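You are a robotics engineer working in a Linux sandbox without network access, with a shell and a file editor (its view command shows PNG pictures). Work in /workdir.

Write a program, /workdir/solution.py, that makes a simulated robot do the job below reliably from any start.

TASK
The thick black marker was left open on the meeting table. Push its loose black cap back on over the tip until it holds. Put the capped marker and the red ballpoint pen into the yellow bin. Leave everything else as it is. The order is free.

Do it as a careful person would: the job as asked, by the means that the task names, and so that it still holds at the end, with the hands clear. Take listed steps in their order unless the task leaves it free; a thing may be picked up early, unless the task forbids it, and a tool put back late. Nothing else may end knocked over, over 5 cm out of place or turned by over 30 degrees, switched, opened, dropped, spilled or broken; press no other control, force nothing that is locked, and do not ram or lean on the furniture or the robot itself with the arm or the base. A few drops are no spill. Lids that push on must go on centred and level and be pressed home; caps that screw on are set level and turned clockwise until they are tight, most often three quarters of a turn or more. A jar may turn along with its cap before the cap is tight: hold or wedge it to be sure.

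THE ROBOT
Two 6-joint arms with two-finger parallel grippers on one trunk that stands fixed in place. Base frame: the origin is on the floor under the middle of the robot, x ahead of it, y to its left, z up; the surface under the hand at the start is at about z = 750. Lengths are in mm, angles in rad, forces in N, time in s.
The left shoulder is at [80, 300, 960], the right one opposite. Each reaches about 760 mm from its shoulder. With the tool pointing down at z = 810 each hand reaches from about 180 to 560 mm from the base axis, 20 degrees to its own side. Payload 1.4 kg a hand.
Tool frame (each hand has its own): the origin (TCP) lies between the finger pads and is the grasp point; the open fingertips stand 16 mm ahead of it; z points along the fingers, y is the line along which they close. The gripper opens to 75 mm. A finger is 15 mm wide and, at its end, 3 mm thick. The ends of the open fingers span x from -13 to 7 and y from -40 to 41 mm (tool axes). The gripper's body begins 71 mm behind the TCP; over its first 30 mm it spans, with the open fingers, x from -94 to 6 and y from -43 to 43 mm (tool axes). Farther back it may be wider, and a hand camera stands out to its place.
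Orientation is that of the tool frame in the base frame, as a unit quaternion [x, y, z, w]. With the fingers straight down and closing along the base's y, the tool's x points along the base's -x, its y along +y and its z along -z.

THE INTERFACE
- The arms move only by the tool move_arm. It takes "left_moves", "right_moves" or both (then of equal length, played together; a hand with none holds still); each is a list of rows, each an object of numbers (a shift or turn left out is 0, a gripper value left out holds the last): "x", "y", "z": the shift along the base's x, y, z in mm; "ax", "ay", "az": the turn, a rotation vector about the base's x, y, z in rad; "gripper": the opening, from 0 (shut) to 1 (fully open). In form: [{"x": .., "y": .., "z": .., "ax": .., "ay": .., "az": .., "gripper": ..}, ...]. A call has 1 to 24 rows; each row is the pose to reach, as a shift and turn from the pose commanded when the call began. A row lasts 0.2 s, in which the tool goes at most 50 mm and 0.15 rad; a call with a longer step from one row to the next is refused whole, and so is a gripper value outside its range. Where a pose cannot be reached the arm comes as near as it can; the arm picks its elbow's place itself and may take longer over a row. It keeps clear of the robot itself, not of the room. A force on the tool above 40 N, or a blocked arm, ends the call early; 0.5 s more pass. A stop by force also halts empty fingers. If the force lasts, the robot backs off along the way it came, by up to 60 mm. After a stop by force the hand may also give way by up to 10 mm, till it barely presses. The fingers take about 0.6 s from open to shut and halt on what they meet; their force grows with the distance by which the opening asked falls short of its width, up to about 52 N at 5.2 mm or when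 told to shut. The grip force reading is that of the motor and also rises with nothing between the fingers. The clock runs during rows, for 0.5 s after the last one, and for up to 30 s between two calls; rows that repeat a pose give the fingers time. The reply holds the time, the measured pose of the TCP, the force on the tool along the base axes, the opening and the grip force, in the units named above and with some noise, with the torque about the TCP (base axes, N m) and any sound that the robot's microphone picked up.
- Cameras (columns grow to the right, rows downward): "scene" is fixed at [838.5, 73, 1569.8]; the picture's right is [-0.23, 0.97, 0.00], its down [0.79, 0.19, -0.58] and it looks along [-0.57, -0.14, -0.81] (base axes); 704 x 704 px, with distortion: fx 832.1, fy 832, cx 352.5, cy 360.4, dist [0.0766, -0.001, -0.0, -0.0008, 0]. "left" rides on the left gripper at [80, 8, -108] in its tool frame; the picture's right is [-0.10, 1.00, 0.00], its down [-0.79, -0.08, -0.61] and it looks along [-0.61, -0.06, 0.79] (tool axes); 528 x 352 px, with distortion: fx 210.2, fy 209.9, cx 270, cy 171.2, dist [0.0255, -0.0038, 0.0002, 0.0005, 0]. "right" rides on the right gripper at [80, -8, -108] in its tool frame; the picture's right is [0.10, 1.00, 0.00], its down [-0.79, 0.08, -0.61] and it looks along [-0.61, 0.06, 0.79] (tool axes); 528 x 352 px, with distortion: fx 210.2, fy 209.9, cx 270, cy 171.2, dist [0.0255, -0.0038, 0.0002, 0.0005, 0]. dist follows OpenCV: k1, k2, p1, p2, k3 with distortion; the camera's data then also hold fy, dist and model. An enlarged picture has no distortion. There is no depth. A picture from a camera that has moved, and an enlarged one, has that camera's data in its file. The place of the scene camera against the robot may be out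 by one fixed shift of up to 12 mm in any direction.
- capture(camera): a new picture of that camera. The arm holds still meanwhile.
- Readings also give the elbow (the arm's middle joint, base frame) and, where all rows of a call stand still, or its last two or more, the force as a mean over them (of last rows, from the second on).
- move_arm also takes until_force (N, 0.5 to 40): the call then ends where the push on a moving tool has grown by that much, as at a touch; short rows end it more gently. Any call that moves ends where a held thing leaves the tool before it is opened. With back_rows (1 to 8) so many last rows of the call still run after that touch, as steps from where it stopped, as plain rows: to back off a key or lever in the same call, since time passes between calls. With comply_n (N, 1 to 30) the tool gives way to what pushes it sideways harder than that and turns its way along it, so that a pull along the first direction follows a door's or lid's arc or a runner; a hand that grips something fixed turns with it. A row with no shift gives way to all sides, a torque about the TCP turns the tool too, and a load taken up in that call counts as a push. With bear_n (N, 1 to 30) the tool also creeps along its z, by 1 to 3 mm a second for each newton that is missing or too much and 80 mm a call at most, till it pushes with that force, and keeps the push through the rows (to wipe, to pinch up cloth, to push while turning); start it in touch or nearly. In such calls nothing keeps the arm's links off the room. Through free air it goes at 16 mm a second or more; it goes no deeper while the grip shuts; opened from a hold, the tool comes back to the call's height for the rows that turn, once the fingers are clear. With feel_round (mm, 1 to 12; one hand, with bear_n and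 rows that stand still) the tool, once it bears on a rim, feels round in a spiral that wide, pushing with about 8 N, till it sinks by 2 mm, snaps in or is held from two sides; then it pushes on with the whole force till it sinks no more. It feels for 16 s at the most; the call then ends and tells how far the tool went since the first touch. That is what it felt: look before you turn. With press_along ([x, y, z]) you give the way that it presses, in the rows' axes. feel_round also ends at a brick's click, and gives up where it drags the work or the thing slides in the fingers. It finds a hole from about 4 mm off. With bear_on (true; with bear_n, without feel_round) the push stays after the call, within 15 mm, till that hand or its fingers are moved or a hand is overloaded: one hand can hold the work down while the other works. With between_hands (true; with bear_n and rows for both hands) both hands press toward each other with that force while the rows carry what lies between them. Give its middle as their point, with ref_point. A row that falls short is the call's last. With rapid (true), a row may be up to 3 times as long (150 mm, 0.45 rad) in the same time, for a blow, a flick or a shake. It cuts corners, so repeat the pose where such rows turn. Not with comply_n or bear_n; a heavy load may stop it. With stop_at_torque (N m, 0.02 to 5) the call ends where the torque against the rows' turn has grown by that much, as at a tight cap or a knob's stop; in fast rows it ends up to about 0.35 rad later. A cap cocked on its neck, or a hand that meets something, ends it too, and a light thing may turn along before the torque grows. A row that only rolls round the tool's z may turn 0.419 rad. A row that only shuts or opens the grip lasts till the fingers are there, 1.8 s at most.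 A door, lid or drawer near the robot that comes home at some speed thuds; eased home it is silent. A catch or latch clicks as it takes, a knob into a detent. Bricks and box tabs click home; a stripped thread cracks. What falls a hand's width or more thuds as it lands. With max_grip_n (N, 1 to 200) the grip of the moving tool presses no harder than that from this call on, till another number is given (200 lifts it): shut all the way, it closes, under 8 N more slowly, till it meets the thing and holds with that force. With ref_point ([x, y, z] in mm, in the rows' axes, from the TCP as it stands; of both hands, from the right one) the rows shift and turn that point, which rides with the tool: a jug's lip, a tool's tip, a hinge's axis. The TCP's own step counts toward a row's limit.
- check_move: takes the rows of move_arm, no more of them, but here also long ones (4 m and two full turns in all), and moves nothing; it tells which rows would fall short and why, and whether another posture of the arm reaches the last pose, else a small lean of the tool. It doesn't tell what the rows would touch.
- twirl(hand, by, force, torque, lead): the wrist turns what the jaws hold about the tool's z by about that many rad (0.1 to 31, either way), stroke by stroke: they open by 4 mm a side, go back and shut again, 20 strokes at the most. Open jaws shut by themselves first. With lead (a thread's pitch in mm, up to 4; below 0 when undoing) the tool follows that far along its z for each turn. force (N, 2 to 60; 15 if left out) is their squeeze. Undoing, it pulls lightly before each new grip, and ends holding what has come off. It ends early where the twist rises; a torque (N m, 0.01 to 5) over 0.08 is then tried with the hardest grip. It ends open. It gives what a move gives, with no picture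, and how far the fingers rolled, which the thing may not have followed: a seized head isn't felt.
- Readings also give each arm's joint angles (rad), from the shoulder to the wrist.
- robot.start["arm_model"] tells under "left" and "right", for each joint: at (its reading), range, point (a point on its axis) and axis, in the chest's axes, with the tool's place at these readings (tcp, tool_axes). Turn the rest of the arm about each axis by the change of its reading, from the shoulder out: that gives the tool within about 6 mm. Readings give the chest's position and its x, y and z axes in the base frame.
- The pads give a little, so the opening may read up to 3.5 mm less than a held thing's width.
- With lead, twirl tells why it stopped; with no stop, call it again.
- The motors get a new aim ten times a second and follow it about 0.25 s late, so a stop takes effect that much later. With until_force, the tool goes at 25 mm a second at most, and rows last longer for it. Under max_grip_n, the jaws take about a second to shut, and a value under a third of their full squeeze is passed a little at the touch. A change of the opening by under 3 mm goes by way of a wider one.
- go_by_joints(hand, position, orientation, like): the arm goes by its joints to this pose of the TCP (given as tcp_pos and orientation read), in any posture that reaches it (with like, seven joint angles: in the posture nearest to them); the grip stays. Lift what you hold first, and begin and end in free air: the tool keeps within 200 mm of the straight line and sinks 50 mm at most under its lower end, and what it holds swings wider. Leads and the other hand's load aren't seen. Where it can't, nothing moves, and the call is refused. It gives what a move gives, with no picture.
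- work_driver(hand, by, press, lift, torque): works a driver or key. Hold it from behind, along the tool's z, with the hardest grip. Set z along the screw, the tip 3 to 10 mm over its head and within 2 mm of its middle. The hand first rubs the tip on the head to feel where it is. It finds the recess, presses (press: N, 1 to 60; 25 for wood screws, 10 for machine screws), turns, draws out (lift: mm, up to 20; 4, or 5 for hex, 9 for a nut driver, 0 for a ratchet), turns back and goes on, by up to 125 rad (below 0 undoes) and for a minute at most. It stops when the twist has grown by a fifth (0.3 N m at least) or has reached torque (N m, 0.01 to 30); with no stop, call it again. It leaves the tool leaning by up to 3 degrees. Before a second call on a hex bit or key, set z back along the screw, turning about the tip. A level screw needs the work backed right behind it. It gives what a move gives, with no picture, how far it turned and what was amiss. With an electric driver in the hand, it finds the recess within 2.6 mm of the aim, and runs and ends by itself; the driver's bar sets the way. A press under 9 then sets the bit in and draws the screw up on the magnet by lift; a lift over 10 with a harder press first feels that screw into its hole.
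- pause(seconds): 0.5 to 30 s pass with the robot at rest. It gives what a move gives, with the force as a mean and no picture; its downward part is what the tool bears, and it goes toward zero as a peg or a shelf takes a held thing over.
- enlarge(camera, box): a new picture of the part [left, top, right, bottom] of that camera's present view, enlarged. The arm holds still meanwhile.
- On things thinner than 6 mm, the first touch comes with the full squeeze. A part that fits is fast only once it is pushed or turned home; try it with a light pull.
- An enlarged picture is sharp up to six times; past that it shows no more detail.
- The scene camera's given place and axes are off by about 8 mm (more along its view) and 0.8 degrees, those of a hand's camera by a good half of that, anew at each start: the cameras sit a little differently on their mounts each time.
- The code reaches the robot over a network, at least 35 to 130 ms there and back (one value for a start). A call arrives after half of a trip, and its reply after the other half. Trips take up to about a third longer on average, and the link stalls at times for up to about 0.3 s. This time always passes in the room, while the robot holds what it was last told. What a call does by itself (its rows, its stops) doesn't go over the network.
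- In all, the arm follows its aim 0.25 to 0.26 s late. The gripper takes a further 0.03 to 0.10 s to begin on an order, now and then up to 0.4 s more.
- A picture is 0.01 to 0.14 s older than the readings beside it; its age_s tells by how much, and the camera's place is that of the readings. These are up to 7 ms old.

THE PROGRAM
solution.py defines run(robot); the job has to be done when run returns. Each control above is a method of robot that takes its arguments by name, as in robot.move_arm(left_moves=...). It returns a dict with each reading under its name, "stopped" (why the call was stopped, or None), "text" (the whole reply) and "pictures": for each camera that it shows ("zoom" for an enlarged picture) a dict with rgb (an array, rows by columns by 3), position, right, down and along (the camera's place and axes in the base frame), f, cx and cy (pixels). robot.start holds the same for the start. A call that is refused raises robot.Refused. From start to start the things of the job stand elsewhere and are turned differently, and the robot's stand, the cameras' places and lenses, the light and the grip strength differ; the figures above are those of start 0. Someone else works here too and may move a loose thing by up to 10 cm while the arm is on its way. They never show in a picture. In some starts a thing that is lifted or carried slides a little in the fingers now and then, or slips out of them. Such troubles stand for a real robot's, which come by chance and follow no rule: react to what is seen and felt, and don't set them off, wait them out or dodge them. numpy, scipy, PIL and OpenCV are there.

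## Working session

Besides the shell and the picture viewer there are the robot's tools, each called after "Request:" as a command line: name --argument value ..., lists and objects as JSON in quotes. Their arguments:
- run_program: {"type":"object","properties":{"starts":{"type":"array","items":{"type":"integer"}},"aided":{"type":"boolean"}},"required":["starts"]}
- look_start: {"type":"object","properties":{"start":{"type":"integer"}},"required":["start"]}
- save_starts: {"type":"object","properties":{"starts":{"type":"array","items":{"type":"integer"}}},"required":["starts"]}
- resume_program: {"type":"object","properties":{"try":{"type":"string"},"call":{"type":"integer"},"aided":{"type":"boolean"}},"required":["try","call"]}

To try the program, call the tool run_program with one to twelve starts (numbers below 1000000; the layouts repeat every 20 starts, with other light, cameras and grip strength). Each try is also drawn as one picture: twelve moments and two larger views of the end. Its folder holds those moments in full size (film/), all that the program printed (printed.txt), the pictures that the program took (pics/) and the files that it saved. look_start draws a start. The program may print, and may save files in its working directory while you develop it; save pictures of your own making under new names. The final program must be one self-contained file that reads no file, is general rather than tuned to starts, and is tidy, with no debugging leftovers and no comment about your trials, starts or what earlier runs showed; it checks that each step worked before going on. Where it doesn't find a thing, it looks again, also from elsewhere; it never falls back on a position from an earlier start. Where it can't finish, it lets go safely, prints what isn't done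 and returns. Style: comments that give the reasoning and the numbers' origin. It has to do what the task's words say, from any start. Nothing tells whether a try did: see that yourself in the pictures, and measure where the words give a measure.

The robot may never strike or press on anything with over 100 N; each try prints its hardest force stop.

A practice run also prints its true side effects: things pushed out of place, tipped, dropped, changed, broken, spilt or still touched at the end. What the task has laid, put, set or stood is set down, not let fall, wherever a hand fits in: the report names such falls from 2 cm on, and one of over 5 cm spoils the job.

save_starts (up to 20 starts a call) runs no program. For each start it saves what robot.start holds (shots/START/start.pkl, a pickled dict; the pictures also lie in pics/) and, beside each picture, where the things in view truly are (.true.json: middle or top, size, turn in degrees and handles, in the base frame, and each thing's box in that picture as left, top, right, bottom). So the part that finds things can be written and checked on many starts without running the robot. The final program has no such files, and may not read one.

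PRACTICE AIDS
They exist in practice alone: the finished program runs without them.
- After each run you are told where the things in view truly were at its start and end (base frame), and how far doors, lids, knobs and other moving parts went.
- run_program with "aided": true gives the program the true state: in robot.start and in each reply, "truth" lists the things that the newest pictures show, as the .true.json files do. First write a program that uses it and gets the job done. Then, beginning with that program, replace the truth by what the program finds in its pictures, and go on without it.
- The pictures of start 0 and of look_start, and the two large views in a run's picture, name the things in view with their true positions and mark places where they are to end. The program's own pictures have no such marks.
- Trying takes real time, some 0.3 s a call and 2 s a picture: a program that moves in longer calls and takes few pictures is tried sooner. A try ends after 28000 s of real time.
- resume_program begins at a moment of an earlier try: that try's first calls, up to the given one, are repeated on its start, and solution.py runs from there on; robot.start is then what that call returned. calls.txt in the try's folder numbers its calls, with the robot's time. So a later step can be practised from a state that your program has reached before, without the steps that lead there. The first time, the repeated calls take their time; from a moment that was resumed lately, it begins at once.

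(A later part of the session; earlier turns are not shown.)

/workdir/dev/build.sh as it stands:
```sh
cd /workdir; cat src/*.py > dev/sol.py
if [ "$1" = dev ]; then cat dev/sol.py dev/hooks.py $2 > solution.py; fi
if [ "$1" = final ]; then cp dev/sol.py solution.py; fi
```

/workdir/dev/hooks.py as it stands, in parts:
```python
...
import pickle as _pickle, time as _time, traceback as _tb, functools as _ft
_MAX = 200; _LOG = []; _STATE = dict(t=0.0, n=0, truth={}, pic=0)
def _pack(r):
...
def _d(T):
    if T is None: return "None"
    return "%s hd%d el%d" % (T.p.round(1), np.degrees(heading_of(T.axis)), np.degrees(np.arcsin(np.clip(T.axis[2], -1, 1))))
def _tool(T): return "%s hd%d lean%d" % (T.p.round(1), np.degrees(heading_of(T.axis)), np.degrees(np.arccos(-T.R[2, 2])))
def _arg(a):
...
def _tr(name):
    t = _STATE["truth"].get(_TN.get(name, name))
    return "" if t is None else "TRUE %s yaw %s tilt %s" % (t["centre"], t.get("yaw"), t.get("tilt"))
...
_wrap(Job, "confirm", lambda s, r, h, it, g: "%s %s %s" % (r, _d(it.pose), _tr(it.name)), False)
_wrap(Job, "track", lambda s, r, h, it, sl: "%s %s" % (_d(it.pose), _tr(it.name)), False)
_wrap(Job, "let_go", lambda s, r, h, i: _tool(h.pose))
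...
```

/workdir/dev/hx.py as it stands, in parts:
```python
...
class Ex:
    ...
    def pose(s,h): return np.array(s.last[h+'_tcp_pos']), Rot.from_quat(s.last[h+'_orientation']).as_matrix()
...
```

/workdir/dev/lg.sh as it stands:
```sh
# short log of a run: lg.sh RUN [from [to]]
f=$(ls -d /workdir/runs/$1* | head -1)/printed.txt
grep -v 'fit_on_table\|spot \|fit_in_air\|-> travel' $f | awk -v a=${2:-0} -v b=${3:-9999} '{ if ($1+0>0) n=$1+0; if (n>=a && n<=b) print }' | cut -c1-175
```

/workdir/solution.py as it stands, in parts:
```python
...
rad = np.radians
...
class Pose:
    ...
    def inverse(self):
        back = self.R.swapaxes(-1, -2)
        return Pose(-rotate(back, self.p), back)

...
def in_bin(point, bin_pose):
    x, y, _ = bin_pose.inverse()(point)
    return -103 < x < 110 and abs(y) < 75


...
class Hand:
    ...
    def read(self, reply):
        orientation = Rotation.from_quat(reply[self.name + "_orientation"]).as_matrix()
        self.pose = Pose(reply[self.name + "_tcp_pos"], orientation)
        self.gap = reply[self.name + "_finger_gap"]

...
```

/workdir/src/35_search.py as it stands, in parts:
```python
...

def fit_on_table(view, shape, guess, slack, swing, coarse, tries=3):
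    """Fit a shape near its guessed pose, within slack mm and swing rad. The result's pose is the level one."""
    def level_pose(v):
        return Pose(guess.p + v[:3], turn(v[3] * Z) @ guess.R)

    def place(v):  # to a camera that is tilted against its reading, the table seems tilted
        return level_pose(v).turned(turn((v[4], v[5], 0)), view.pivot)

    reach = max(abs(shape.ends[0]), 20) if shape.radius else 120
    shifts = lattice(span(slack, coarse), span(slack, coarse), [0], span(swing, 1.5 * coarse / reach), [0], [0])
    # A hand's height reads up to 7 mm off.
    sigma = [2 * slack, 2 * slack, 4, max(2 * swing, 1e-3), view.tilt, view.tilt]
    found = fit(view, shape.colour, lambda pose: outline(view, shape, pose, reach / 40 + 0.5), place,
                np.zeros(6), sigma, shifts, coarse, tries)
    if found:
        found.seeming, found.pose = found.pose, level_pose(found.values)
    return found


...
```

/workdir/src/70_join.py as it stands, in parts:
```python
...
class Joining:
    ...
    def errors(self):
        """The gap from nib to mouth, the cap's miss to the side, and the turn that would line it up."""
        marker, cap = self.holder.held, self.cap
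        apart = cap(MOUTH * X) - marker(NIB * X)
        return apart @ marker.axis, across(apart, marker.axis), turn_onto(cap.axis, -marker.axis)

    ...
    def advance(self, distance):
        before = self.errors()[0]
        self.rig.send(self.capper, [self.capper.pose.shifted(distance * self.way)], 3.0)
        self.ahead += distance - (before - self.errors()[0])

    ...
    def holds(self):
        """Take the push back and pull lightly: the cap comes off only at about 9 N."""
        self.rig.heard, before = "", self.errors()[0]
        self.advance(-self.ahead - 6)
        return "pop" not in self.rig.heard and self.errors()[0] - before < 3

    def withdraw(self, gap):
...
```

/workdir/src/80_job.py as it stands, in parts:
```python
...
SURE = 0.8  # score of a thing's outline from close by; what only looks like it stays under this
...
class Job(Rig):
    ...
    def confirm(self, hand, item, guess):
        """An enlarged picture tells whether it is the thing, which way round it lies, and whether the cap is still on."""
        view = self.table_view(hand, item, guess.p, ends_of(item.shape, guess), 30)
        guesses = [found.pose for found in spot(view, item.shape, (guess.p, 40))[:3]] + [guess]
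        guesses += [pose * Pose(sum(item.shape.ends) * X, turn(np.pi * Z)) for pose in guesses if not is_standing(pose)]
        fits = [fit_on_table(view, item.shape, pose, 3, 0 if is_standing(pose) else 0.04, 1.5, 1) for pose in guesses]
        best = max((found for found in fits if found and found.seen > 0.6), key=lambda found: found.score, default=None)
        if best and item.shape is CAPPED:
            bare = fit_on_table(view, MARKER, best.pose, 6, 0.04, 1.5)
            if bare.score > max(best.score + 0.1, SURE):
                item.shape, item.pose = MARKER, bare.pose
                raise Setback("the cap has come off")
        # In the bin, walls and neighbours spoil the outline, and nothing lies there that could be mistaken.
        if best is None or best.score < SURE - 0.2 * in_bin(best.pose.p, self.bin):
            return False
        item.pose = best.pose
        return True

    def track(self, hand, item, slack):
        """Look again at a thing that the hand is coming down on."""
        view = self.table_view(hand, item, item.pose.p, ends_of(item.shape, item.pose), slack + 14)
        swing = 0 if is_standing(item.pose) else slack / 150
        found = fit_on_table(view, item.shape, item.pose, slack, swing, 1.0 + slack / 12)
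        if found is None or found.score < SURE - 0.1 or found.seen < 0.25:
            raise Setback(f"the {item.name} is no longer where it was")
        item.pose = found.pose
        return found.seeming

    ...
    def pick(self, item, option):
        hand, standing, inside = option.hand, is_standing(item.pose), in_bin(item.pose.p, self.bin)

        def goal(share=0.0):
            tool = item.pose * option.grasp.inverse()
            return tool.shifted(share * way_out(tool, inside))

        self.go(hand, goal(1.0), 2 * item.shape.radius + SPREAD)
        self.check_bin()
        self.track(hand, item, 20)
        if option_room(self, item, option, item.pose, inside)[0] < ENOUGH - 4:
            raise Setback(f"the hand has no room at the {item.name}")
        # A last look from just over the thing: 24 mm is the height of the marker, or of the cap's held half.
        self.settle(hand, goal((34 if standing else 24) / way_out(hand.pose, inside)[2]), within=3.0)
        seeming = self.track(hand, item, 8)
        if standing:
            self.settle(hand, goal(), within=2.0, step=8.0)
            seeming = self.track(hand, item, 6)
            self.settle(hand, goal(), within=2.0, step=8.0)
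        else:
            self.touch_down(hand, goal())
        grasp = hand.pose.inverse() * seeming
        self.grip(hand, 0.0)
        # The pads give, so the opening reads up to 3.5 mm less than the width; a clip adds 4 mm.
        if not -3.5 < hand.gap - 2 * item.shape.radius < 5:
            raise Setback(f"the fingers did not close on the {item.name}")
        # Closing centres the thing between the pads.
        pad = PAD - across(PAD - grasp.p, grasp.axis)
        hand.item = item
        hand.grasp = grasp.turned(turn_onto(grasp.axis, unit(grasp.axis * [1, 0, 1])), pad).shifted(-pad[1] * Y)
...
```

```bash
cd /workdir && bash dev/lg.sh 010_start6
```

```text
  0    0.0 find_bin
  1    0.0 overlook [569. -43. 814.] 190.0
Setback: the bin is not where the scene camera showed it.
  4    8.2 recover
  4    8.2 find_bin
  7   15.8 overlook [524.  50. 813.] 190.0
  9   21.0   -> find_bin [542.7  43.5 745.2] hd101 el0 TRUE [541.0, 45.0, 805.0] yaw 101.0 tilt 0
  9   21.0 put_away pen
  9   21.0 find pen
 12   26.1 overlook [ 368. -139.  755.]
 15   29.5   -> confirm True [ 378.1 -134.7  754.2] hd16 el0 TRUE [374.0, -137.0, 755.0] yaw -70.0 tilt 90
 15   29.5 pick pen left grasp [-17.7  -0.    8.5] hd0 el14 lim 16
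 20   43.7   -> track [ 379.7 -130.4  755.5] hd20 el0 TRUE [374.0, -137.0, 755.0] yaw -70.0 tilt 90
 23   46.5   -> track [ 379.  -131.6  756.2] hd20 el0 TRUE [374.0, -137.0, 755.0] yaw -70.0 tilt 90
 26   50.7   -> touch_down [ 393.9 -126.1  769.9] hd20 lean15 vs goal [1.  0.2 0.9] F [-0.9, -0.3, 4.7]
 27   51.9   -> grip left 9.4
 29   53.7   -> check_grasp left True grasp [-20.3   0.6   8.9] hd0 el14 held [ 375.9 -125.3  783.8] hd21 el0 TRUE [370.0, -130.0, 782.0] yaw -84.0 tilt 90
 29   53.7 put_away pen
 29   53.7    place_in_bin left [-2.  13.5 12.9] hd164 el1 room 15.9
Setback: the left hand has no free way.
 29   53.7 recover
 30   56.1 put_away pen
 30   56.1    place_in_bin left [-2.5 12.2 12.7] hd164 el1 room 16.1
 35   69.3   -> check_grasp left True grasp [-20.4   0.7   9. ] hd0 el15 held [532.6  77.8 891.7] hd-93 el1 TRUE [533.0, 77.0, 895.0] yaw -31.0 tilt 88
 44   80.3   -> touch_down [529.1  25.5 773.1] hd-94 lean16 vs goal [ 2.8 -1.4 -0. ] F [-3.8, 0.8, 4.0]
 44   80.3 let_go left 1.0
 45   81.5   -> grip left 23.4
 46   83.4   -> let_go [520.1  66.  884.3] hd-93 lean15
 46   83.4 put_away pen
 46   83.4 find pen
 47   83.4   -> confirm True [530.9  45.1 754.7] hd-95 el0 TRUE [533.0, 42.0, 761.0] yaw 174.0 tilt 90
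 47   83.4 put_cap_on
 47   83.4 find marker
 50   87.4 overlook [309. 205. 758.]
 53   90.9   -> confirm True [313.9 200.5 758.3] hd-64 el0 TRUE [319.0, 202.0, 758.0] yaw -97.0 tilt 90
 53   90.9 pick marker left grasp [-2.   0.   7.6] hd180 el0 lim 99
 56   97.0   -> track [317.7 205.3 754.2] hd-64 el0 TRUE [319.0, 202.0, 758.0] yaw -97.0 tilt 90
 59   99.7   -> track [318.8 206.3 753.7] hd-63 el0 TRUE [319.0, 202.0, 758.0] yaw -97.0 tilt 90
 61  103.0   -> touch_down [319.8 206.7 766.6] hd115 lean0 vs goal [ 1.9 -1.4  5.3] F [-1.1, -0.4, 6.5]
 62  104.2   -> grip left 15.6
 64  106.3   -> check_grasp left True grasp [-0.2  0.  12.3] hd-179 el2 held [313.3 209.5 797.8] hd-64 el-2 TRUE [313.0, 205.0, 802.0] yaw 35.0 tilt 91
 64  106.3 lay_down left .
 67  108.2   -> check_grasp left True grasp [-0.3 -0.1 12.5] hd-179 el2 held [327.9 239.1 821.1] hd-79 el0 TRUE [329.0, 236.0, 828.0] yaw 2.0 tilt 89
 69  112.1   -> touch_down [320.1 241.7 765.8] hd100 lean1 vs goal [ 0.2  0.9 -5.1] F [-0.8, 0.3, 3.4]
 69  112.1 let_go left 0.0
 70  113.3   -> grip left 29.7
 71  115.0   -> let_go [314.6 244.9 813.5] hd99 lean1
 71  115.0 put_cap_on
 71  115.0 find marker
 72  115.0   -> confirm True [318.9 241.7 751.5] hd-80 el0 TRUE [321.0, 238.0, 759.0] yaw 9.0 tilt 90
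 72  115.0 pick marker left grasp [-15.6  -0.    4.3] hd0 el22 lim 99
 76  122.8   -> track [319.  235.9 750.5] hd-79 el0 TRUE [321.0, 238.0, 759.0] yaw 9.0 tilt 90
 78  124.7   -> track [319.6 235.9 751.9] hd-79 el0 TRUE [321.0, 238.0, 759.0] yaw 9.0 tilt 90
 80  128.0   -> touch_down [322.8 223.3 765.7] hd-79 lean22 vs goal [1.  0.  3.9] F [-2.2, 1.5, 6.4]
 81  129.1   -> grip left 16.0
 83  130.9   -> check_grasp left True grasp [-18.   -0.5   6.3] hd0 el24 held [317.4 234.  800.7] hd-79 el-1 TRUE [317.0, 234.0, 808.0] yaw 25.0 tilt 91
 83  130.9 put_cap_on
 83  130.9 find cap
 86  135.2 overlook [297.  -1. 771.]
 89  138.6   -> confirm False None TRUE [301.0, 0.0, 771.0] yaw -90.0 tilt 0
 90  138.6   -> confirm False None TRUE [301.0, 0.0, 771.0] yaw -90.0 tilt 0
 90  138.6 overlook [750.  94. 771.]
 90  138.6 overlook [350.   0. 750.]
 93  140.9   -> confirm False None TRUE [301.0, 0.0, 771.0] yaw -90.0 tilt 0
 94  140.9   -> confirm False None TRUE [301.0, 0.0, 771.0] yaw -90.0 tilt 0
 94  140.9 overlook [350. 200. 750.]
 96  144.9 overlook [ 350. -200.  750.]
 98  147.8 overlook [260. 100. 750.]
100  150.8 overlook [ 260. -100.  750.]
102  153.0 overlook [520. 220. 750.]
105  157.5 overlook [ 520. -260.  750.]
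108  161.5 overlook [ 740. -120.  758.]
108  161.5 overlook [320. 400. 750.]
111  165.2 overlook [ 320. -400.  750.]
114  168.7 overlook [560.   0. 750.]
117  176.2 overlook [539.  49. 746.]
Setback: the cap is not to be found.
121  190.4 recover
121  190.4 put_cap_on
121  190.4 find cap
124  194.5 overlook [297.  -1. 771.]
127  197.8   -> confirm True [305.    1.9 767.1] hd0 el-90 TRUE [301.0, 0.0, 771.0] yaw -90.0 tilt 0
127  197.8 pick cap right grasp [ 0.   0.  13.5] hd0 el70 lim 99
130  203.5   -> track [300.1  20.7 763.2] hd0 el-90 TRUE [301.0, 0.0, 771.0] yaw -90.0 tilt 0
133  206.2   -> track [297.4  17.5 764.6] hd0 el-90 TRUE [301.0, 0.0, 771.0] yaw -90.0 tilt 0
136  208.9   -> track [297.5  12.1 768.3] hd0 el-90 TRUE [301.0, 0.0, 771.0] yaw -90.0 tilt 0
140  213.1   -> grip right 19.5
142  214.8   -> check_grasp right True grasp [-0.5  2.6 14.9] hd0 el67 held [295.4  12.2 821.1] hd-101 el-87 TRUE [299.0, 0.0, 824.0] yaw -89.0 tilt 2
142  214.8 put_cap_on
146  226.9   -> check_grasp left True grasp [-17.9  -0.    6.4] hd0 el23 held [353.6 123.8 856.4] hd-73 el20 TRUE [355.0, 126.0, 858.0] yaw -136.0 tilt 67
147  226.9   -> check_grasp right True grasp [-0.8  2.7 15.2] hd-1 el67 held [396.1 -15.  909.8] hd106 el-20 TRUE [390.0, -22.0, 909.0] yaw -179.0 tilt 65
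151  229.7   -> measure True gap 27.1 miss 14.9 angle 2.9 ahead 0.0 offset [-9.9 12.6  2.2] [-0.   2.6  0.9]
155  234.7   -> measure True gap 9.3 miss 0.9 angle 0.8 ahead 0.0 offset [-9.7 11.3  2. ] [-0.   3.   0.9]
160  238.1   -> measure True gap 4.7 miss 1.4 angle 0.5 ahead 0.0 offset [-10.1  11.1   2.4] [-0.   3.2  0.9]
165  242.4   -> measure True gap -16.3 miss 1.1 angle 0.7 ahead 0.0 offset [-10.   10.    2.4] [0.  3.3 1.4]
167  245.3   -> advance None gap -26.4 miss 1.0 angle 0.2 ahead 0.2 offset [-10.   10.    2.4] [0.  3.3 1.4]
168  246.4   -> advance None gap -31.0 miss 0.9 angle 0.2 ahead 1.6 offset [-10.   10.    2.4] [0.  3.3 1.4]
169  247.6   -> advance None gap -31.7 miss 1.0 angle 0.5 ahead 7.0 offset [-10.   10.    2.4] [0.  3.3 1.4]
170  248.8    !! move_arm None ['heard: snap']
170  248.8   -> advance None gap -32.7 miss 0.6 angle 1.1 ahead 12.0 offset [-10.   10.    2.4] [0.  3.3 1.4]
171  250.7   -> advance None gap -29.5 miss 2.7 angle 0.8 ahead -2.8 offset [-10.   10.    2.4] [0.  3.3 1.4]
171  250.7   -> holds False gap -29.5 miss 2.7 angle 0.8 ahead -2.8 offset [-10.   10.    2.4] [0.  3.3 1.4]
172  252.9    !! move_arm None ['heard: pop']
Setback: the cap has not snapped on.
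172  252.9 recover
172  252.9 put_cap_on
177  262.6   -> check_grasp left True grasp [-17.6   1.    6.3] hd-1 el23 held [330.  115.9 840.3] hd-89 el34 TRUE [331.0, 118.0, 842.0] yaw -117.0 tilt 54
178  262.6   -> check_grasp right True grasp [-2.3  2.8 17.1] hd-1 el68 held [332.1  -9.2 920.6] hd89 el-36 TRUE [322.0, -17.0, 918.0] yaw 169.0 tilt 49
182  265.3   -> measure True gap 29.9 miss 12.4 angle 4.8 ahead 0.0 offset [-12.6  11.8   3.4] [-0.   3.5  3.3]
187  271.7   -> measure True gap 6.9 miss 3.1 angle 0.9 ahead 0.0 offset [-10.6   9.7   4.2] [-0.   4.5  3.2]
192  275.2   -> measure True gap 4.7 miss 0.6 angle 0.6 ahead 0.0 offset [-10.7  10.3   4.1] [-0.   4.2  2.9]
197  279.5   -> measure True gap -17.1 miss 0.1 angle 0.4 ahead 0.0 offset [-10.7  10.1   4. ] [-0.   4.3  3.4]
199  281.9   -> advance None gap -24.5 miss 0.3 angle 0.3 ahead 0.8 offset [-10.7  10.1   4. ] [-0.   4.3  3.4]
200  283.1   -> advance None gap -30.9 miss 0.7 angle 0.5 ahead 0.4 offset [-10.7  10.1   4. ] [-0.   4.3  3.4]
200  283.1 BUDGET
200  283.1 END real 541 cpu 27
```

```bash
cd /workdir && awk '$1>=84 && $1<=95' runs/010_start6/printed.txt | cut -c1-200; awk '$1>=124 && $1<=142' runs/010_start6/printed.txt | cut -c1-200; cat dev/rp.py
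```

```text
 84  135.2   -> travel left [396.8 298.2 889.1] hd179 lean1 off 3.9
 85  135.2         fit_on_table yellow (0, 0) 0.95/1.00 [538.8  46.8 749.7] hd101 el0 v [ 3.  -0.3 -0.   0.1 -0.   0.2]
 86  135.2         spot black (-21, 21.0) 0.95/1.00 [ 2.969e+02 -6.000e-01  7.713e+02] hd0 el-90 v [-4.1  2.9  0.3  0.   0.1  0.2]
 86  135.2         spot black (-21, 21.0) 0.90/1.00 [286.6   5.5 759.3] hd148 el0 v [-3.9  2.   0.3 -1.8  0.1  0.2]
 86  135.2         spot black (-21, 21.0) 0.81/1.00 [750.2  93.8 770.9] hd0 el-90 v [-2.3 -0.7 -0.1  0.  -0.   0.1]
 86  135.2 overlook [297.  -1. 771.]
 87  138.6   -> travel right [ 2.930e+02 -8.000e-01  8.808e+02] hd165 lean11 off 2.6
 88  138.6         spot black (-21, 21.0) 0.88/1.00 [287.8  12.9 770.2] hd0 el-90 v [-6.2  2.4 -0.8 -0.  -0.1  0.2]
 88  138.6         spot black (-21, 21.0) 0.77/1.00 [300.7   9.2 759. ] hd-5 el0 v [-0.3 -4.8 -0.  -5.9 -0.4  0. ]
 88  138.6         spot black (-21, 21.0) 0.74/1.00 [477.2 294.8 758.8] hd93 el0 v [-5.8  4.3 -0.2 18.3 -0.   0.6]
 89  138.6         spot black (-21, 21.0) 0.79/1.00 [289.    7.6 772.9] hd0 el-90 v [-5.  -2.9  1.9 -0.   3.2  1.9]
 89  138.6         spot black (-21, 21.0) 0.71/1.00 [298.6  10.5 759.2] hd-7 el0 v [-2.4 -3.5  0.2 -7.1 -0.3 -0. ]
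 89  138.6         spot black (-21, 21.0) 0.58/1.00 [286.2  12.8 758.4] hd171 el0 v [ 9.7 -4.7 -0.6 21.2 -0.5 -0.8]
 89  138.6         fit_on_table black (-21, 21.0) 0.47/1.00 [286.6   9.  771.8] hd0 el-90 v [-2.5  1.4 -1.1 -0.   1.1  0.1]
 89  138.6         fit_on_table black (-21, 21.0) 0.45/1.00 [298.5  10.1 759.2] hd-6 el0 v [-0.2 -0.4  0.   0.2 -0.1 -0.1]
 89  138.6         fit_on_table black (-21, 21.0) 0.46/1.00 [287.3  12.2 758.2] hd171 el0 v [ 1.1 -0.6 -0.3  0.1 -0.3 -0.4]
 89  138.6         fit_on_table black (-21, 21.0) 0.54/1.00 [286.7   8.8 770.3] hd0 el-90 v [-1.  -4.1  0.1 -0.   2.2 -0.6]
 89  138.6         fit_on_table black (-21, 21.0) 0.46/1.00 [298.1  10.3 758.8] hd172 el0 v [-0.5 -0.2 -0.4 -0.  -0.2  0.1]
 89  138.6         fit_on_table black (-21, 21.0) 0.49/1.00 [287.4  12.4 757.3] hd-7 el0 v [ 1.2 -0.5 -1.1  0.8 -0.4 -0.4]
 89  138.6   -> confirm False None TRUE [301.0, 0.0, 771.0] yaw -90.0 tilt 0
 90  138.6         spot black (-21, 21.0) 0.86/1.00 [301.2   6.5 769.7] hd0 el-90 v [ 7.2 -4.  -1.3 -0.   1.7 -0.3]
 90  138.6         spot black (-21, 21.0) 0.75/1.00 [298.6  11.6 758.9] hd-12 el0 v [ -2.4  -2.4  -0.1 -12.8  -0.3   0. ]
 90  138.6         spot black (-21, 21.0) 0.57/1.00 [286.   12.7 758.7] hd170 el0 v [ 9.5 -4.8 -0.3 20.6 -0.5 -0.8]
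 90  138.6         fit_on_table black (-21, 21.0) 0.73/1.00 [301.7   6.5 768.4] hd0 el-90 v [ 0.6 -0.  -1.3 -0.   1.6 -0.3]
 90  138.6         fit_on_table black (-21, 21.0) 0.51/1.00 [297.9  11.5 759. ] hd-13 el0 v [-0.7 -0.1  0.1 -1.1  0.   0.2]
 90  138.6         fit_on_table black (-21, 21.0) 0.45/1.00 [287.1  12.2 758.3] hd170 el0 v [ 1.  -0.6 -0.4  0.3 -0.2 -0.3]
 90  138.6         fit_on_table black (-21, 21.0) 0.44/1.00 [299.9   9.5 758.7] hd-6 el0 v [-0.8  0.3 -0.3 -1.   0.1  0.3]
 90  138.6         fit_on_table black (-21, 21.0) 0.55/1.00 [301.1  10.6 759.5] hd167 el0 v [ 2.5 -1.   0.6  0.2 -0.3 -0.9]
 90  138.6         fit_on_table black (-21, 21.0) 0.49/1.00 [287.1  12.3 757.5] hd-8 el0 v [ 1.1 -0.5 -1.1  1.  -0.3 -0.3]
 90  138.6         fit_on_table black (-21, 21.0) 0.43/1.00 [299.2   9.6 758.9] hd173 el0 v [-1.4  0.5 -0.1 -0.9  0.1  0.4]
 90  138.6   -> confirm False None TRUE [301.0, 0.0, 771.0] yaw -90.0 tilt 0
 90  138.6 overlook [750.  94. 771.]
 90  138.6 overlook [350.   0. 750.]
 91  140.9   -> travel right [346.5   2.5 868.8] hd149 lean12 off 7.1
 92  140.9         spot black (-21, 21.0) 0.94/1.00 [301.8   8.5 770.6] hd0 el-90 v [-2.7 -2.  -0.4  0.   0.7 -0.8]
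 92  140.9         spot black (-21, 21.0) 0.82/0.75 [304.   14.6 758.8] hd116 el0 v [-4.   4.1 -0.2 11.1  0.4  0.3]
 92  140.9         spot black (-21, 21.0) 0.69/0.84 [490.8 210.  759.5] hd92 el0 v [ 4.3 -3.5  0.5  2.3  0.5 -0.6]
 93  140.9         spot black (-21, 21.0) 0.88/1.00 [302.9   6.6 769.6] hd0 el-90 v [-1.6 -7.4 -1.4  0.   1.6 -0.3]
 93  140.9         spot black (-21, 21.0) 0.77/0.74 [303.7  13.7 759.4] hd123 el0 v [-4.3  3.2  0.4 18.5  0.4  0.5]
 93  140.9         fit_on_table black (-21, 21.0) 0.77/1.00 [303.3   6.3 768.8] hd0 el-90 v [ 0.4 -0.3 -0.8  0.   1.7 -0.1]
 93  140.9         fit_on_table black (-21, 21.0) 0.59/0.74 [303.2  14.  759.8] hd123 el0 v [-0.5  0.3  0.4  0.1  0.3  0.3]
 93  140.9         fit_on_table black (-21, 21.0) 0.77/1.00 [302.7   6.8 769.9] hd0 el-90 v [ 0.9 -1.7 -0.8  0.   1.6 -0.3]
 93  140.9         fit_on_table black (-21, 21.0) 0.62/0.71 [302.   13.8 759.6] hd-51 el0 v [-1.7  0.1  0.2  4.7  0.   0.5]
 93  140.9   -> confirm False None TRUE [301.0, 0.0, 771.0] yaw -90.0 tilt 0
 94  140.9         spot black (-21, 21.0) 0.87/1.00 [302.7   7.  770. ] hd0 el-90 v [-1.8 -3.5 -1.  -0.   1.4 -0.3]
 94  140.9         spot black (-21, 21.0) 0.76/0.74 [303.4  13.6 759.2] hd123 el0 v [-4.6  3.1  0.2 18.4  0.4  0.5]
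 94  140.9         fit_on_table black (-21, 21.0) 0.76/1.00 [303.    6.8 769.4] hd0 el-90 v [ 0.3 -0.2 -0.5  0.   1.5 -0.2]
 94  140.9         fit_on_table black (-21, 21.0) 0.60/0.72 [302.6  13.8 759.5] hd124 el0 v [-0.8  0.2  0.3  1.6  0.1  0.3]
 94  140.9         fit_on_table black (-21, 21.0) 0.52/0.80 [304.   14.6 759.1] hd118 el0 v [0.  0.1 0.3 2.1 0.1 0.1]
 94  140.9         fit_on_table black (-21, 21.0) 0.63/0.71 [301.8  13.6 759. ] hd-51 el0 v [-1.6  0.  -0.3  4.8 -0.   0.4]
 94  140.9         fit_on_table black (-21, 21.0) 0.49/0.81 [303.7  14.8 759. ] hd-63 el0 v [-0.3  0.2  0.2  0.5  0.2  0.2]
 94  140.9   -> confirm False None TRUE [301.0, 0.0, 771.0] yaw -90.0 tilt 0
 94  140.9 overlook [350. 200. 750.]
 95  144.9   -> travel right [402.2  11.7 933.1] hd105 lean41 off 4.5
124  194.5         spot black (-21, 21.0) 0.95/1.00 [ 2.968e+02 -6.000e-01  7.713e+02] hd0 el-90 v [-4.2  2.9  0.3  0.   0.1  0.2]
124  194.5         spot black (-21, 21.0) 0.90/1.00 [286.6   5.5 759.3] hd147 el0 v [-3.9  2.   0.3 -2.1  0.1  0.2]
124  194.5         spot black (-21, 21.0) 0.81/1.00 [750.3  93.9 770.9] hd0 el-90 v [-2.2 -0.6 -0.1  0.  -0.   0.1]
124  194.5 overlook [297.  -1. 771.]
125  197.8   -> travel right [291.2  -1.9 881.2] hd135 lean12 off 5.2
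126  197.8         spot black (-21, 21.0) 0.98/1.00 [300.4   7.2 770.5] hd0 el-90 v [ 2.9 -3.3 -0.5 -0.   0.2 -0.9]
126  197.8         spot black (-21, 21.0) 0.87/1.00 [303.9   6.4 758.2] hd141 el0 v [-0.6  2.9 -0.8  6.9  0.2  0.1]
126  197.8         spot black (-21, 21.0) 0.57/1.00 [294.   20.6 759.3] hd121 el0 v [ 3.5 -3.9  0.3 16.1 -0.3 -0.3]
127  197.8         spot black (-21, 21.0) 0.97/1.00 [303.9   2.8 768.2] hd0 el-90 v [ 6.4 -7.7 -2.8 -0.   1.6  0.4]
127  197.8         spot black (-21, 21.0) 0.83/1.00 [304.4   5.2 759. ] hd142 el0 v [-0.1  1.7 -0.   7.9  0.3  0.2]
127  197.8         spot black (-21, 21.0) 0.50/1.00 [319.4  -5.7 759.1] hd142 el0 v [ -6.1   1.3   0.1 -22.4   0.1   0.5]
127  197.8         fit_on_table black (-21, 21.0) 0.94/1.00 [305.    1.9 767.1] hd0 el-90 v [ 1.1 -0.9 -1.1 -0.   1.9  0.7]
127  197.8         fit_on_table black (-21, 21.0) 0.65/1.00 [304.    5.2 759. ] hd145 el0 v [-0.4  0.   0.1  3.1  0.1  0.2]
127  197.8         fit_on_table black (-21, 21.0) 0.45/1.00 [316.9  -4.1 758.9] hd142 el0 v [-2.5  1.6 -0.2 -0.2  0.4  0.7]
127  197.8         fit_on_table black (-21, 21.0) 0.92/1.00 [302.4   4.1 770. ] hd0 el-90 v [ 1.9 -3.  -0.6 -0.   1.3 -0.1]
127  197.8         fit_on_table black (-21, 21.0) 0.67/1.00 [303.1   6.2 760. ] hd-38 el0 v [-1.3  1.   1.1 -1.6  0.3  0.2]
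127  197.8         fit_on_table black (-21, 21.0) 0.53/1.00 [315.8  -3.  757.5] hd-36 el0 v [-3.6  2.7 -1.5  0.6  0.8  1.3]
127  197.8   -> confirm True [305.    1.9 767.1] hd0 el-90 TRUE [301.0, 0.0, 771.0] yaw -90.0 tilt 0
127  197.8 pick cap right grasp [ 0.   0.  13.5] hd0 el70 lim 99
128  203.5   -> travel right [305.4  -1.9 835.4] hd-105 lean19 off 1.8
129  203.5         fit_on_table yellow (0, 0) 0.95/1.00 [538.6  46.7 749.7] hd101 el0 v [ 2.7 -0.4 -0.   0.  -0.   0.2]
130  203.5         fit_on_table black (-21, 21.0) 0.95/1.00 [300.1  20.7 763.2] hd0 el-90 v [-4.9 18.8 -3.9  0.  -1.8  2.5]
130  203.5   -> track [300.1  20.7 763.2] hd0 el-90 TRUE [301.0, 0.0, 771.0] yaw -90.0 tilt 0
133  206.2         fit_on_table black (-21, 21.0) 0.94/1.00 [297.4  17.5 764.6] hd0 el-90 v [-2.7 -3.3  1.4  0.  -2.   2.8]
133  206.2   -> track [297.4  17.5 764.6] hd0 el-90 TRUE [301.0, 0.0, 771.0] yaw -90.0 tilt 0
136  208.9         fit_on_table black (-21, 21.0) 0.89/1.00 [297.5  12.1 768.3] hd0 el-90 v [ 0.1 -5.3  3.7 -0.  -1.4  3.4]
136  208.9   -> track [297.5  12.1 768.3] hd0 el-90 TRUE [301.0, 0.0, 771.0] yaw -90.0 tilt 0
140  213.1   -> grip right 19.5
142  214.8         fit_in_air black (-21, 21.0) 0.95/0.78 [295.4  12.2 821.1] hd-101 el-87 v [ 1.7  2.6 -0.9  0.8 -0.3]
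142  214.8   -> check_grasp right True grasp [-0.5  2.6 14.9] hd0 el67 held [295.4  12.2 821.1] hd-101 el-87 TRUE [299.0, 0.0, 824.0] yaw -89.0 tilt 2
142  214.8 put_cap_on
"""Offline access to a recorded run: python rp.py RUN  (replay), or import and use Rec."""
import sys,glob,pickle,os,json
import numpy as np, cv2
class Refused(Exception): pass
class End(BaseException): pass
def rundir(run):
    return [d for d in sorted(glob.glob(f'/workdir/runs/{run}*'))][0]
class Rec:
    def __init__(s,run):
        s.dir=rundir(run); s.log=pickle.load(open(s.dir+'/rec.pkl','rb'))
        fs=sorted(glob.glob(s.dir+'/pics/*.png'),key=lambda f:int(os.path.basename(f).split('_')[0]))
        s.files={}
        first=[f for f in fs if os.path.basename(f).startswith('000_')]; rest=[f for f in fs if f not in first]
        s.files[0]={os.path.basename(f)[4:-4]:f for f in first}; k=0
        for n,(name,kw,r) in enumerate(s.log):
            if n and r.get('pictures'):
                s.files[n]={}
                for c in r['pictures']:
                    if k<len(rest): s.files[n][c]=rest[k]
                    k+=1
    def reply(s,n):
        r=dict(s.log[n][2])
        if r.get('pictures'):
            r['pictures']={c:{**p,'rgb':np.ascontiguousarray(cv2.imread(s.files[n][c])[...,::-1])} for c,p in r['pictures'].items()}
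        return r
class Fake:
    Refused=Refused
    def __init__(s,rec,stop=10**9): s.rec=rec; s.n=0; s.stop=stop; s.start=rec.reply(0)
    def __getattr__(s,name):
        def call(**kw):
            s.n+=1
            if s.n>=len(s.rec.log) or s.n>s.stop: raise End('end of record')
            was=s.rec.log[s.n][0]
            if was!=name:
                if {was,name}=={'capture','enlarge'}:
                    r=s.rec.reply(s.n); p=list(r['pictures'].values())[0]; r['pictures']={'zoom':p,kw['camera']:p}; return r
                raise End(f'diverged at {s.n}: recorded {was}, asked {name}')
            return s.rec.reply(s.n)
        return call
def replay(run,show=(),stop=None,src=None,cols=3,w=600):
    rec=Rec(run); g={'__name__':'sol','_REPLAY':True}
    code=open(src or rec.dir+'/solution.py').read() if src!='new' else open('/workdir/dev/sol.py').read()+open('/workdir/dev/hooks.py').read()
    exec(compile(code,'sol','exec'),g); ims={}
    import dv
    def _SHOW(name,view,shape,r,args):
        n=g['_STATE']['n']
        if n not in show: return
        key=(n,id(view))
        if key not in ims:
            im=dv.G(view.rgb); im[view.free==0]=(im[view.free==0]*0.75+np.array([0,0,60])).astype(np.uint8)
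            cv2.putText(im,str(n),(3,14),0,0.5,(255,255,0)); ims[key]=[im,view,[]]
        for x in (r[:3] if isinstance(r,list) else [r]):
            if x is not None: ims[key][2].append((x.score*min(1,x.seen*2),shape,getattr(x,'seeming',x.pose),name))
    g['_SHOW']=_SHOW
    g['run'](Fake(rec,stop or (max(show) if show else 10**9)))
    out=[]
    for im,view,fits in ims.values():
        best={}
        for f in sorted(fits,key=lambda f:f[0]): best[(f[1].ends,f[3]=='spot')]=f
        for _,shape,pose,name in best.values():
            P,nn=g['outline'](view,shape,pose,2.0); uv=view.project(pose(P))
            for u,ok in zip(uv,view.shows(uv)):
                if abs(u).max()<5000: cv2.circle(im,(int(round(u[0])),int(round(u[1]))),1,((255,128,0) if name=='spot' else (255,0,0)) if ok else (0,0,255),-1)
        out.append(im)
    if out: dv.save(out,cols,w)
if __name__=='__main__':
    a=sys.argv[2:]; new='new' in a; a=[x for x in a if x!='new']; opt={k:int(v) for k,v in (x.split('=') for x in a if '=' in x)}
    replay(sys.argv[1],[int(x) for x in a if '=' not in x],src='new' if new else None,**opt)
```

```bash
cd /workdir/dev && python3 rp.py 010_start6 89 93 127 130 133 136 cols=3 w=600 > /dev/null; echo done
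```

```text
done
```

View /workdir/pics/a.png

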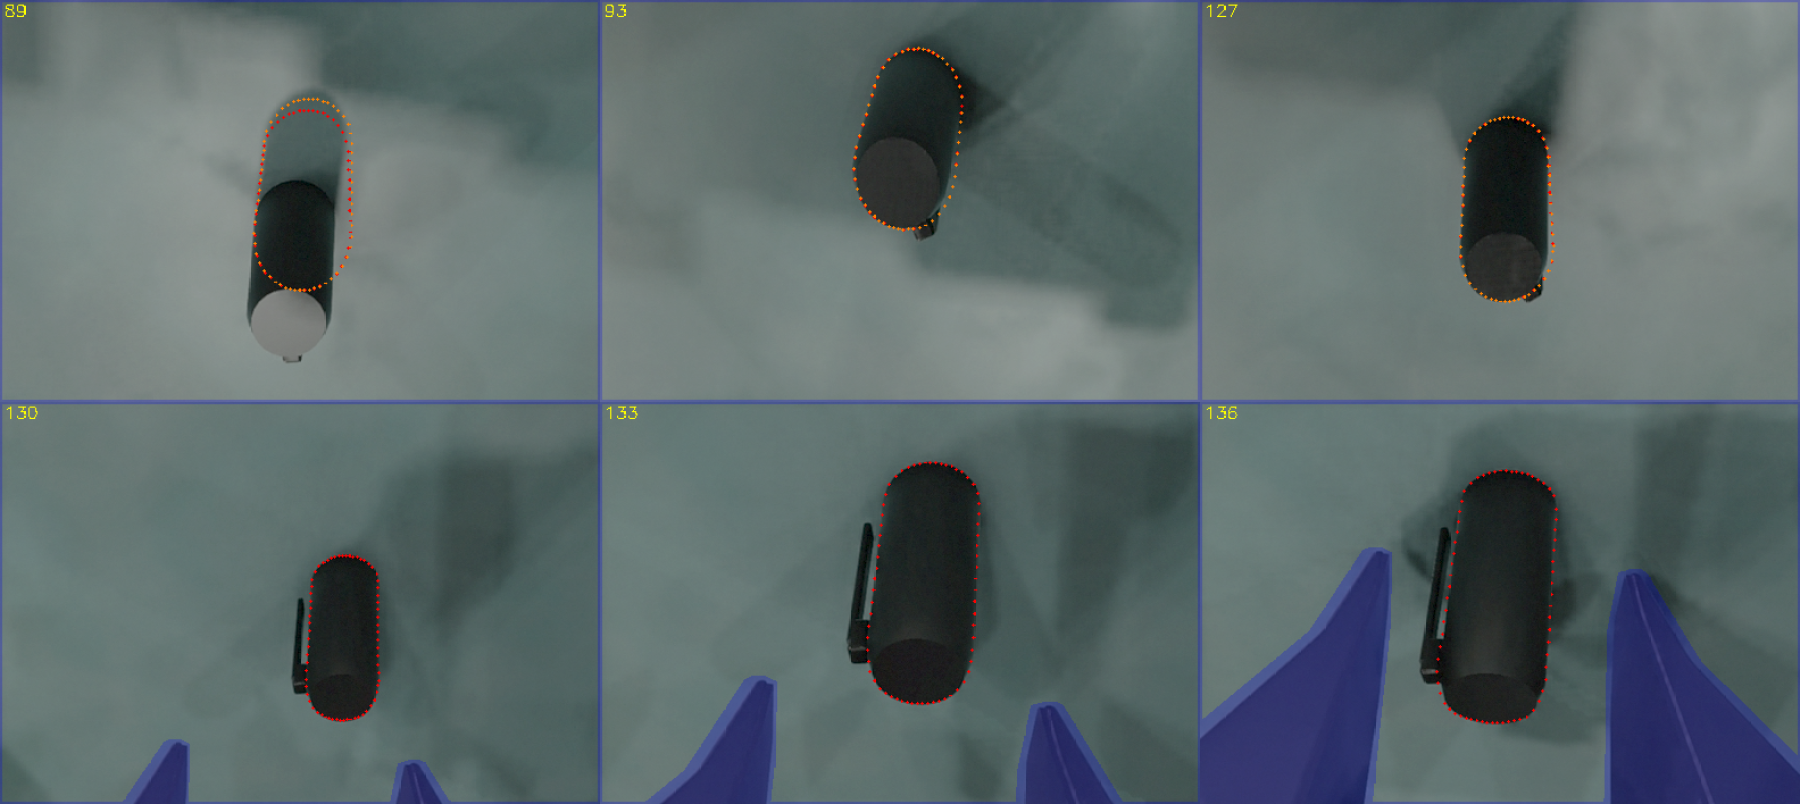

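```bash
cd /workdir && awk '$1>=178 && $1<=200' runs/010_start0/printed.txt | cut -c1-190; cd dev; python3 rp.py 010_start0 185 188 191 cols=3 w=600 > /dev/null; cat dv.py
```

```text
178  217.6         fit_in_air black (-68, 75.0) 0.90/0.65 [287.3 199.9 816.6] hd-99 el2 v [ 0.1 -0.  -0.3  0.6  0. ]
178  217.6   -> check_grasp left True grasp [-16.   -0.2   7.6] hd0 el21 held [287.3 199.9 816.6] hd-99 el2 TRUE [288.0, 202.0, 819.0] yaw 176.0 tilt 88
181  222.4   -> touch_down [288.  187.1 769.3] hd-100 lean21 vs goal [ 0.3 -1.  -2. ] F [-1.5, 0.7, 7.1]
181  222.4 let_go left 0.0
182  223.6   -> grip left 30.1
183  225.3   -> let_go [282.6 188.5 814.1] hd-100 lean21
183  225.3 put_away marker
183  225.3 find marker
184  225.3         spot black (-68, 75.0) 0.96/1.00 [290.9 198.1 756.2] hd-100 el0 v [ 4.3  1.4 -2.2  1.4 -0.5  0.3]
184  225.3         fit_on_table black (-68, 75.0) 0.93/1.00 [290.8 198.  756.1] hd-100 el0 v [-0.1 -0.1 -0.2  0.  -0.4  0.2]
184  225.3         fit_on_table black (-68, 75.0) 0.93/1.00 [290.8 198.1 756.2] hd-100 el0 v [ 0.5 -0.8 -2.2 -0.3 -0.5  0.2]
184  225.3         fit_on_table black (-68, 75.0) 0.64/1.00 [288.7 190.8 755.6] hd78 el0 v [-0.9 -0.4 -0.7 -0.4 -0.2  0.2]
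184  225.3         fit_on_table black (-68, 75.0) 0.65/1.00 [288.8 191.3 755.9] hd78 el0 v [-0.3 -0.7 -2.5 -0.8 -0.6  0.3]
184  225.3         fit_on_table black (-68, 68.0) 0.72/1.00 [290.  198.2 755.5] hd-101 el0 v [-0.8  0.2 -0.6 -0.7 -0.2  0.1]
184  225.3   -> confirm True [290.8 198.  756.1] hd-100 el0 TRUE [290.0, 201.0, 759.0] yaw 168.0 tilt 90
184  225.3 pick marker right grasp [-14.8  -0.   16. ] hd0 el-25 lim 19
185  230.6   -> travel left [402.5 303.2 891.3] hd-179 lean1 off 7.0
186  235.6   -> travel right [290.5 178.8 827. ] hd-100 lean25 off 8.5
187  235.6         fit_on_table yellow (0, 0) 0.89/0.93 [567.1  16.  748.1] hd-98 el0 v [-1.5  2.9 -2.2  0.1 -0.1  0.2]
188  235.6         fit_on_table black (-68, 75.0) 0.85/1.00 [283.8 212.5 758.5] hd-102 el0 v [-7.  14.5  2.4 -1.6  4.9 -1. ]
188  235.6   -> track [283.8 212.5 758.5] hd-102 el0 TRUE [290.0, 201.0, 759.0] yaw 168.0 tilt 90
191  238.2         fit_on_table black (-68, 75.0) 0.62/1.00 [283.6 213.7 761.5] hd-100 el0 v [-0.1  1.2  3.   1.4 -1.   0.1]
191  238.2 recover
192  239.5 put_away marker
192  239.5 find marker
193  239.5         spot black (-68, 75.0) 0.76/1.00 [289.  238.5 756.8] hd-101 el0 v [-4.6 -7.2 -1.6  0.   1.2 -0.2]
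193  239.5         fit_on_table black (-68, 75.0) 0.61/1.00 [289.  238.7 756.2] hd-101 el0 v [ 0.   0.3 -0.6  0.   1.4 -0.3]
193  239.5         fit_on_table black (-68, 75.0) 0.64/1.00 [284.4 217.4 758.7] hd-100 el0 v [ 0.6  4.9  0.2  1.2 -0.6  0.1]
193  239.5         fit_on_table black (-68, 75.0) 0.45/1.00 [287.1 230.9 757.6] hd77 el0 v [-0.5 -0.7  0.8 -0.4  0.8 -0.1]
193  239.5         fit_on_table black (-68, 75.0) 0.59/1.00 [282.9 209.7 759.4] hd78 el0 v [ 0.6  4.   0.9  0.4 -0.9  0.2]
193  239.5         fit_on_table black (-68, 68.0) 0.47/1.00 [284.1 215.3 759.6] hd-102 el0 v [-0.3 -2.2  0.9 -1.1  0.8 -0.2]
193  239.5   -> confirm False [283.8 212.5 758.5] hd-102 el0 TRUE [290.0, 201.0, 759.0] yaw 168.0 tilt 90
193  239.5 overlook [284. 212. 750.]
194  244.8   -> travel right [ 395.3 -294.9  892.5] hd-178 lean1 off 9.4
195  246.4   -> travel left [332.5 228.8 849.6] hd-165 lean14 off 4.9
196  246.4         spot black (-68, 75.0) 0.95/1.00 [291.1 192.2 754.3] hd-100 el0 v [ 1.  -8.  -4.1  1.6  1.3 -1. ]
196  246.4         spot black (-68, 75.0) 0.52/1.00 [303.1 247.9 757.6] hd78 el0 v [-0.3  3.2 -0.8  6.3 -0.1 -0.1]
196  246.4         spot black (-68, 75.0) 0.50/1.00 [280.9 132.6 758.5] hd-100 el0 v [-4.2 -4.8  0.1 -4.3 -0.2  0.1]
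197  246.4         spot black (-68, 75.0) 0.96/1.00 [290.7 195.3 752.2] hd-100 el0 v [ 0.6 -4.8 -6.2  1.6 -0.4 -1.2]
197  246.4         fit_on_table black (-68, 75.0) 0.93/1.00 [292.  195.4 751.5] hd-100 el0 v [ 1.3  0.1 -0.7 -0.  -0.5 -0.5]
197  246.4         fit_on_table black (-68, 75.0) 0.93/1.00 [291.9 195.1 751.8] hd-100 el0 v [ 0.8  2.9 -2.5  0.  -0.3 -0.5]
197  246.4         fit_on_table black (-68, 75.0) 0.63/1.00 [290.1 188.1 751.7] hd79 el0 v [ 0.7 -0.4 -0.5 -0.3 -0.2 -0.3]
197  246.4         fit_on_table black (-68, 75.0) 0.62/1.00 [289.8 186.2 753. ] hd79 el0 v [-0.   0.9 -1.2 -0.   0.8 -0.4]
197  246.4         fit_on_table black (-68, 68.0) 0.74/1.00 [292.2 195.7 751.5] hd-100 el0 v [ 0.3  0.6 -0.3 -0.6 -0.6  0.1]
197  246.4   -> confirm True [291.9 195.1 751.8] hd-100 el0 TRUE [290.0, 201.0, 759.0] yaw 168.0 tilt 90
197  246.4 pick marker right grasp [-14.8  -0.   16. ] hd0 el-25 lim 19
198  250.4   -> travel left [391.5 296.4 879.7] hd-179 lean1 off 11.4
199  255.2   -> travel right [292.6 176.5 826.4] hd-100 lean26 off 12.3
200  255.2         fit_on_table yellow (0, 0) 0.89/0.93 [567.2  16.  748.2] hd-98 el0 v [-1.5  2.9 -2.2  0.1 -0.1  0.2]
200  255.2 BUDGET
200  255.2 END real 530 cpu 32
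from sol import *
import pickle,glob,json
def G(im,gm=0.55): return np.ascontiguousarray((255*(np.asarray(im)/255.)**gm).astype(np.uint8))
def draw(im,view,shape,pose,col=(255,0,0),sp=1.5):
    P,n=outline(view,shape,pose,sp); uv=view.project(pose(P))
    for u,ok in zip(uv,view.shows(uv)):
        if abs(u).max()<5000: cv2.circle(im,(int(round(u[0])),int(round(u[1]))),0 if im.shape[1]<600 and view.scale(pose.p)<3 else 1,col if ok else (0,0,255),-1)
def save(ims,cols,w=None,out='/workdir/pics/a.png'):
    w=w or ims[0].shape[1]; ims=[cv2.resize(i,(w,int(i.shape[0]*w/i.shape[1])),interpolation=cv2.INTER_AREA) for i in ims]; rows=[]
    for k in range(0,len(ims),cols):
        r=ims[k:k+cols]; h=max(i.shape[0] for i in r); R=np.zeros((h,w*cols,3),np.uint8)
        for j,i in enumerate(r): R[:i.shape[0],j*w:(j+1)*w]=i
        rows.append(R)
    cv2.imwrite(out,np.vstack(rows)[...,::-1])
def loadpic(f):
    p=json.load(open(f[:-4]+'.json')); p['rgb']=cv2.imread(f)[...,::-1]; return p
def toolpose(pic,h):
    A=np.array([pic[k] for k in ('right','down','along')]); R=Rotation.from_matrix(A.T@np.array(CAMERA_AXES[h])).as_matrix()
    return Pose(np.array(pic['position'])-R@CAMERA_AT[h],R)
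```

View /workdir/pics/a.png

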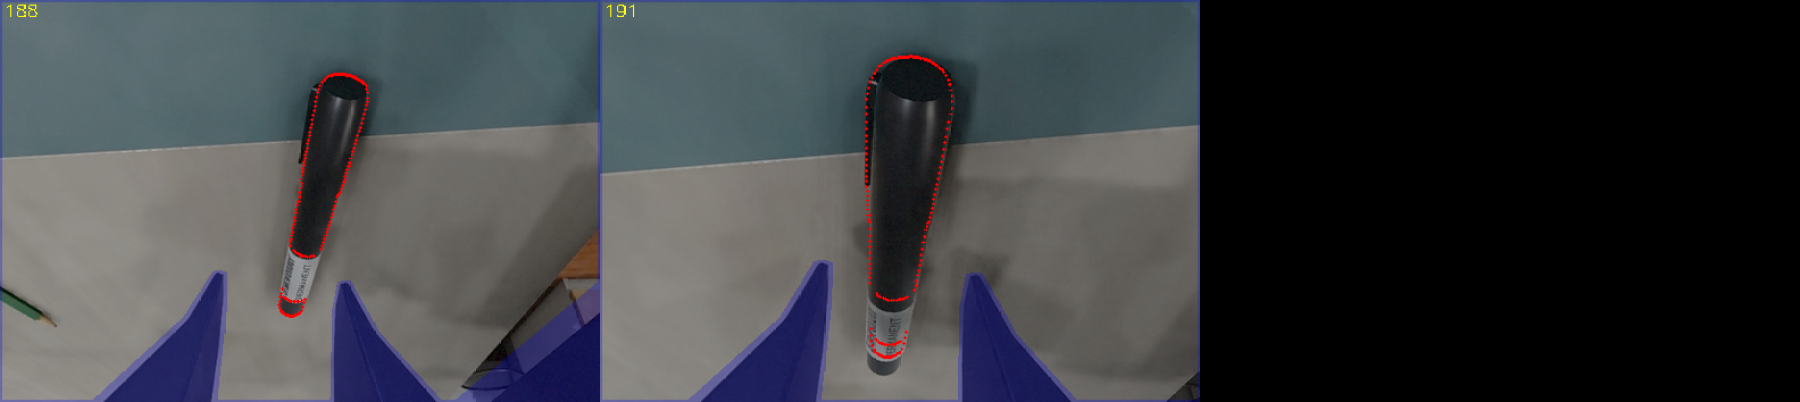

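```bash
cd /workdir && python3 - <<'EOF'
import re
def sub(f,a,b):
    s=open(f).read(); assert s.count(a)==1,(f,a,s.count(a)); open(f,'w').write(s.replace(a,b))
sub('src/35_search.py','''def fit_on_table(view, shape, guess, slack, swing, coarse, tries=3):
    """Fit a shape near its guessed pose, within slack mm and swing rad. The result's pose is the level one."""''',
'''def fit_on_table(view, shape, guess, slack, swing, coarse, tries=3, tilt=(0, 0)):
    """Fit a shape near its guessed pose, within slack mm and swing rad. The result's pose is the level one.

    tilt is the camera's tilt against its reading, if an earlier fit has shown it.
    """''')
sub('src/35_search.py','''                np.zeros(6), sigma, shifts, coarse, tries)''','''                np.r_[0, 0, 0, 0, tilt], sigma, shifts, coarse, tries)''')
sub('src/80_job.py','''    def track(self, hand, item, slack):''','''    def track(self, hand, item, slack, last=None):''')
sub('src/80_job.py','''        found = fit_on_table(view, item.shape, item.pose, slack, swing, 1.0 + slack / 12)
''','''        found = fit_on_table(view, item.shape, item.pose, slack, swing, 1.0 + slack / 12,
                             tilt=last.values[4:] if last else (0, 0))
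''')
sub('src/80_job.py','''        item.pose = found.pose
        return found.seeming''','''        item.pose = found.pose
        return found''')
sub('src/80_job.py','''        self.track(hand, item, 20)
''','''        seen = self.track(hand, item, 20)
''')
sub('src/80_job.py','''        seeming = self.track(hand, item, 8)
''','''        seen = self.track(hand, item, 8, seen)
''')
sub('src/80_job.py','''            seeming = self.track(hand, item, 6)
''','''            seen = self.track(hand, item, 6, seen)
''')
sub('src/80_job.py','''hand.pose.inverse() * seeming''','''hand.pose.inverse() * seen.seeming''')
sub('src/80_job.py','''best.score < SURE - 0.2 * in_bin(best.pose.p, self.bin):''','''best.score < SURE - 0.2 * in_bin(best.pose.p, self.bin) - 0.08 * (item is self.cap):''')
sub('src/70_join.py','''        self.advance(-self.ahead - 6)
        return "pop" not in self.rig.heard and self.errors()[0] - before < 3''','''        self.advance(-self.ahead - 6)
        # The arms' give shows as 3 to 4 mm in the readings; a loose cap would follow twice as far.
        return "pop" not in self.rig.heard and self.errors()[0] - before < 6''')
sub('dev/hooks.py','_MAX = 200','_MAX = 400')
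sub('dev/hooks.py','lambda s, r, h, it, sl: "%s %s" % (_d(it.pose), _tr(it.name))','lambda s, r, h, it, sl, *a: "%.2f %s %s" % (r.score, _d(it.pose), _tr(it.name))')
sub('dev/hooks.py','''    if T is None: return "None"
    return "%s hd%d el%d" % (T.p.round(1),''','''    if T is None: return "None"
    return "%s hd%d el%d" % (_v(T.p),''')
sub('dev/hooks.py','''def _tool(T): return "%s hd%d lean%d" % (T.p.round(1),''','''def _v(p): return "[" + " ".join("%.1f" % x for x in p) + "]"
def _tool(T): return "%s hd%d lean%d" % (_v(T.p),''')
EOF
bash dev/build.sh dev; python3 -c "import ast;ast.parse(open('solution.py').read())"
```

```text
(no output)
```

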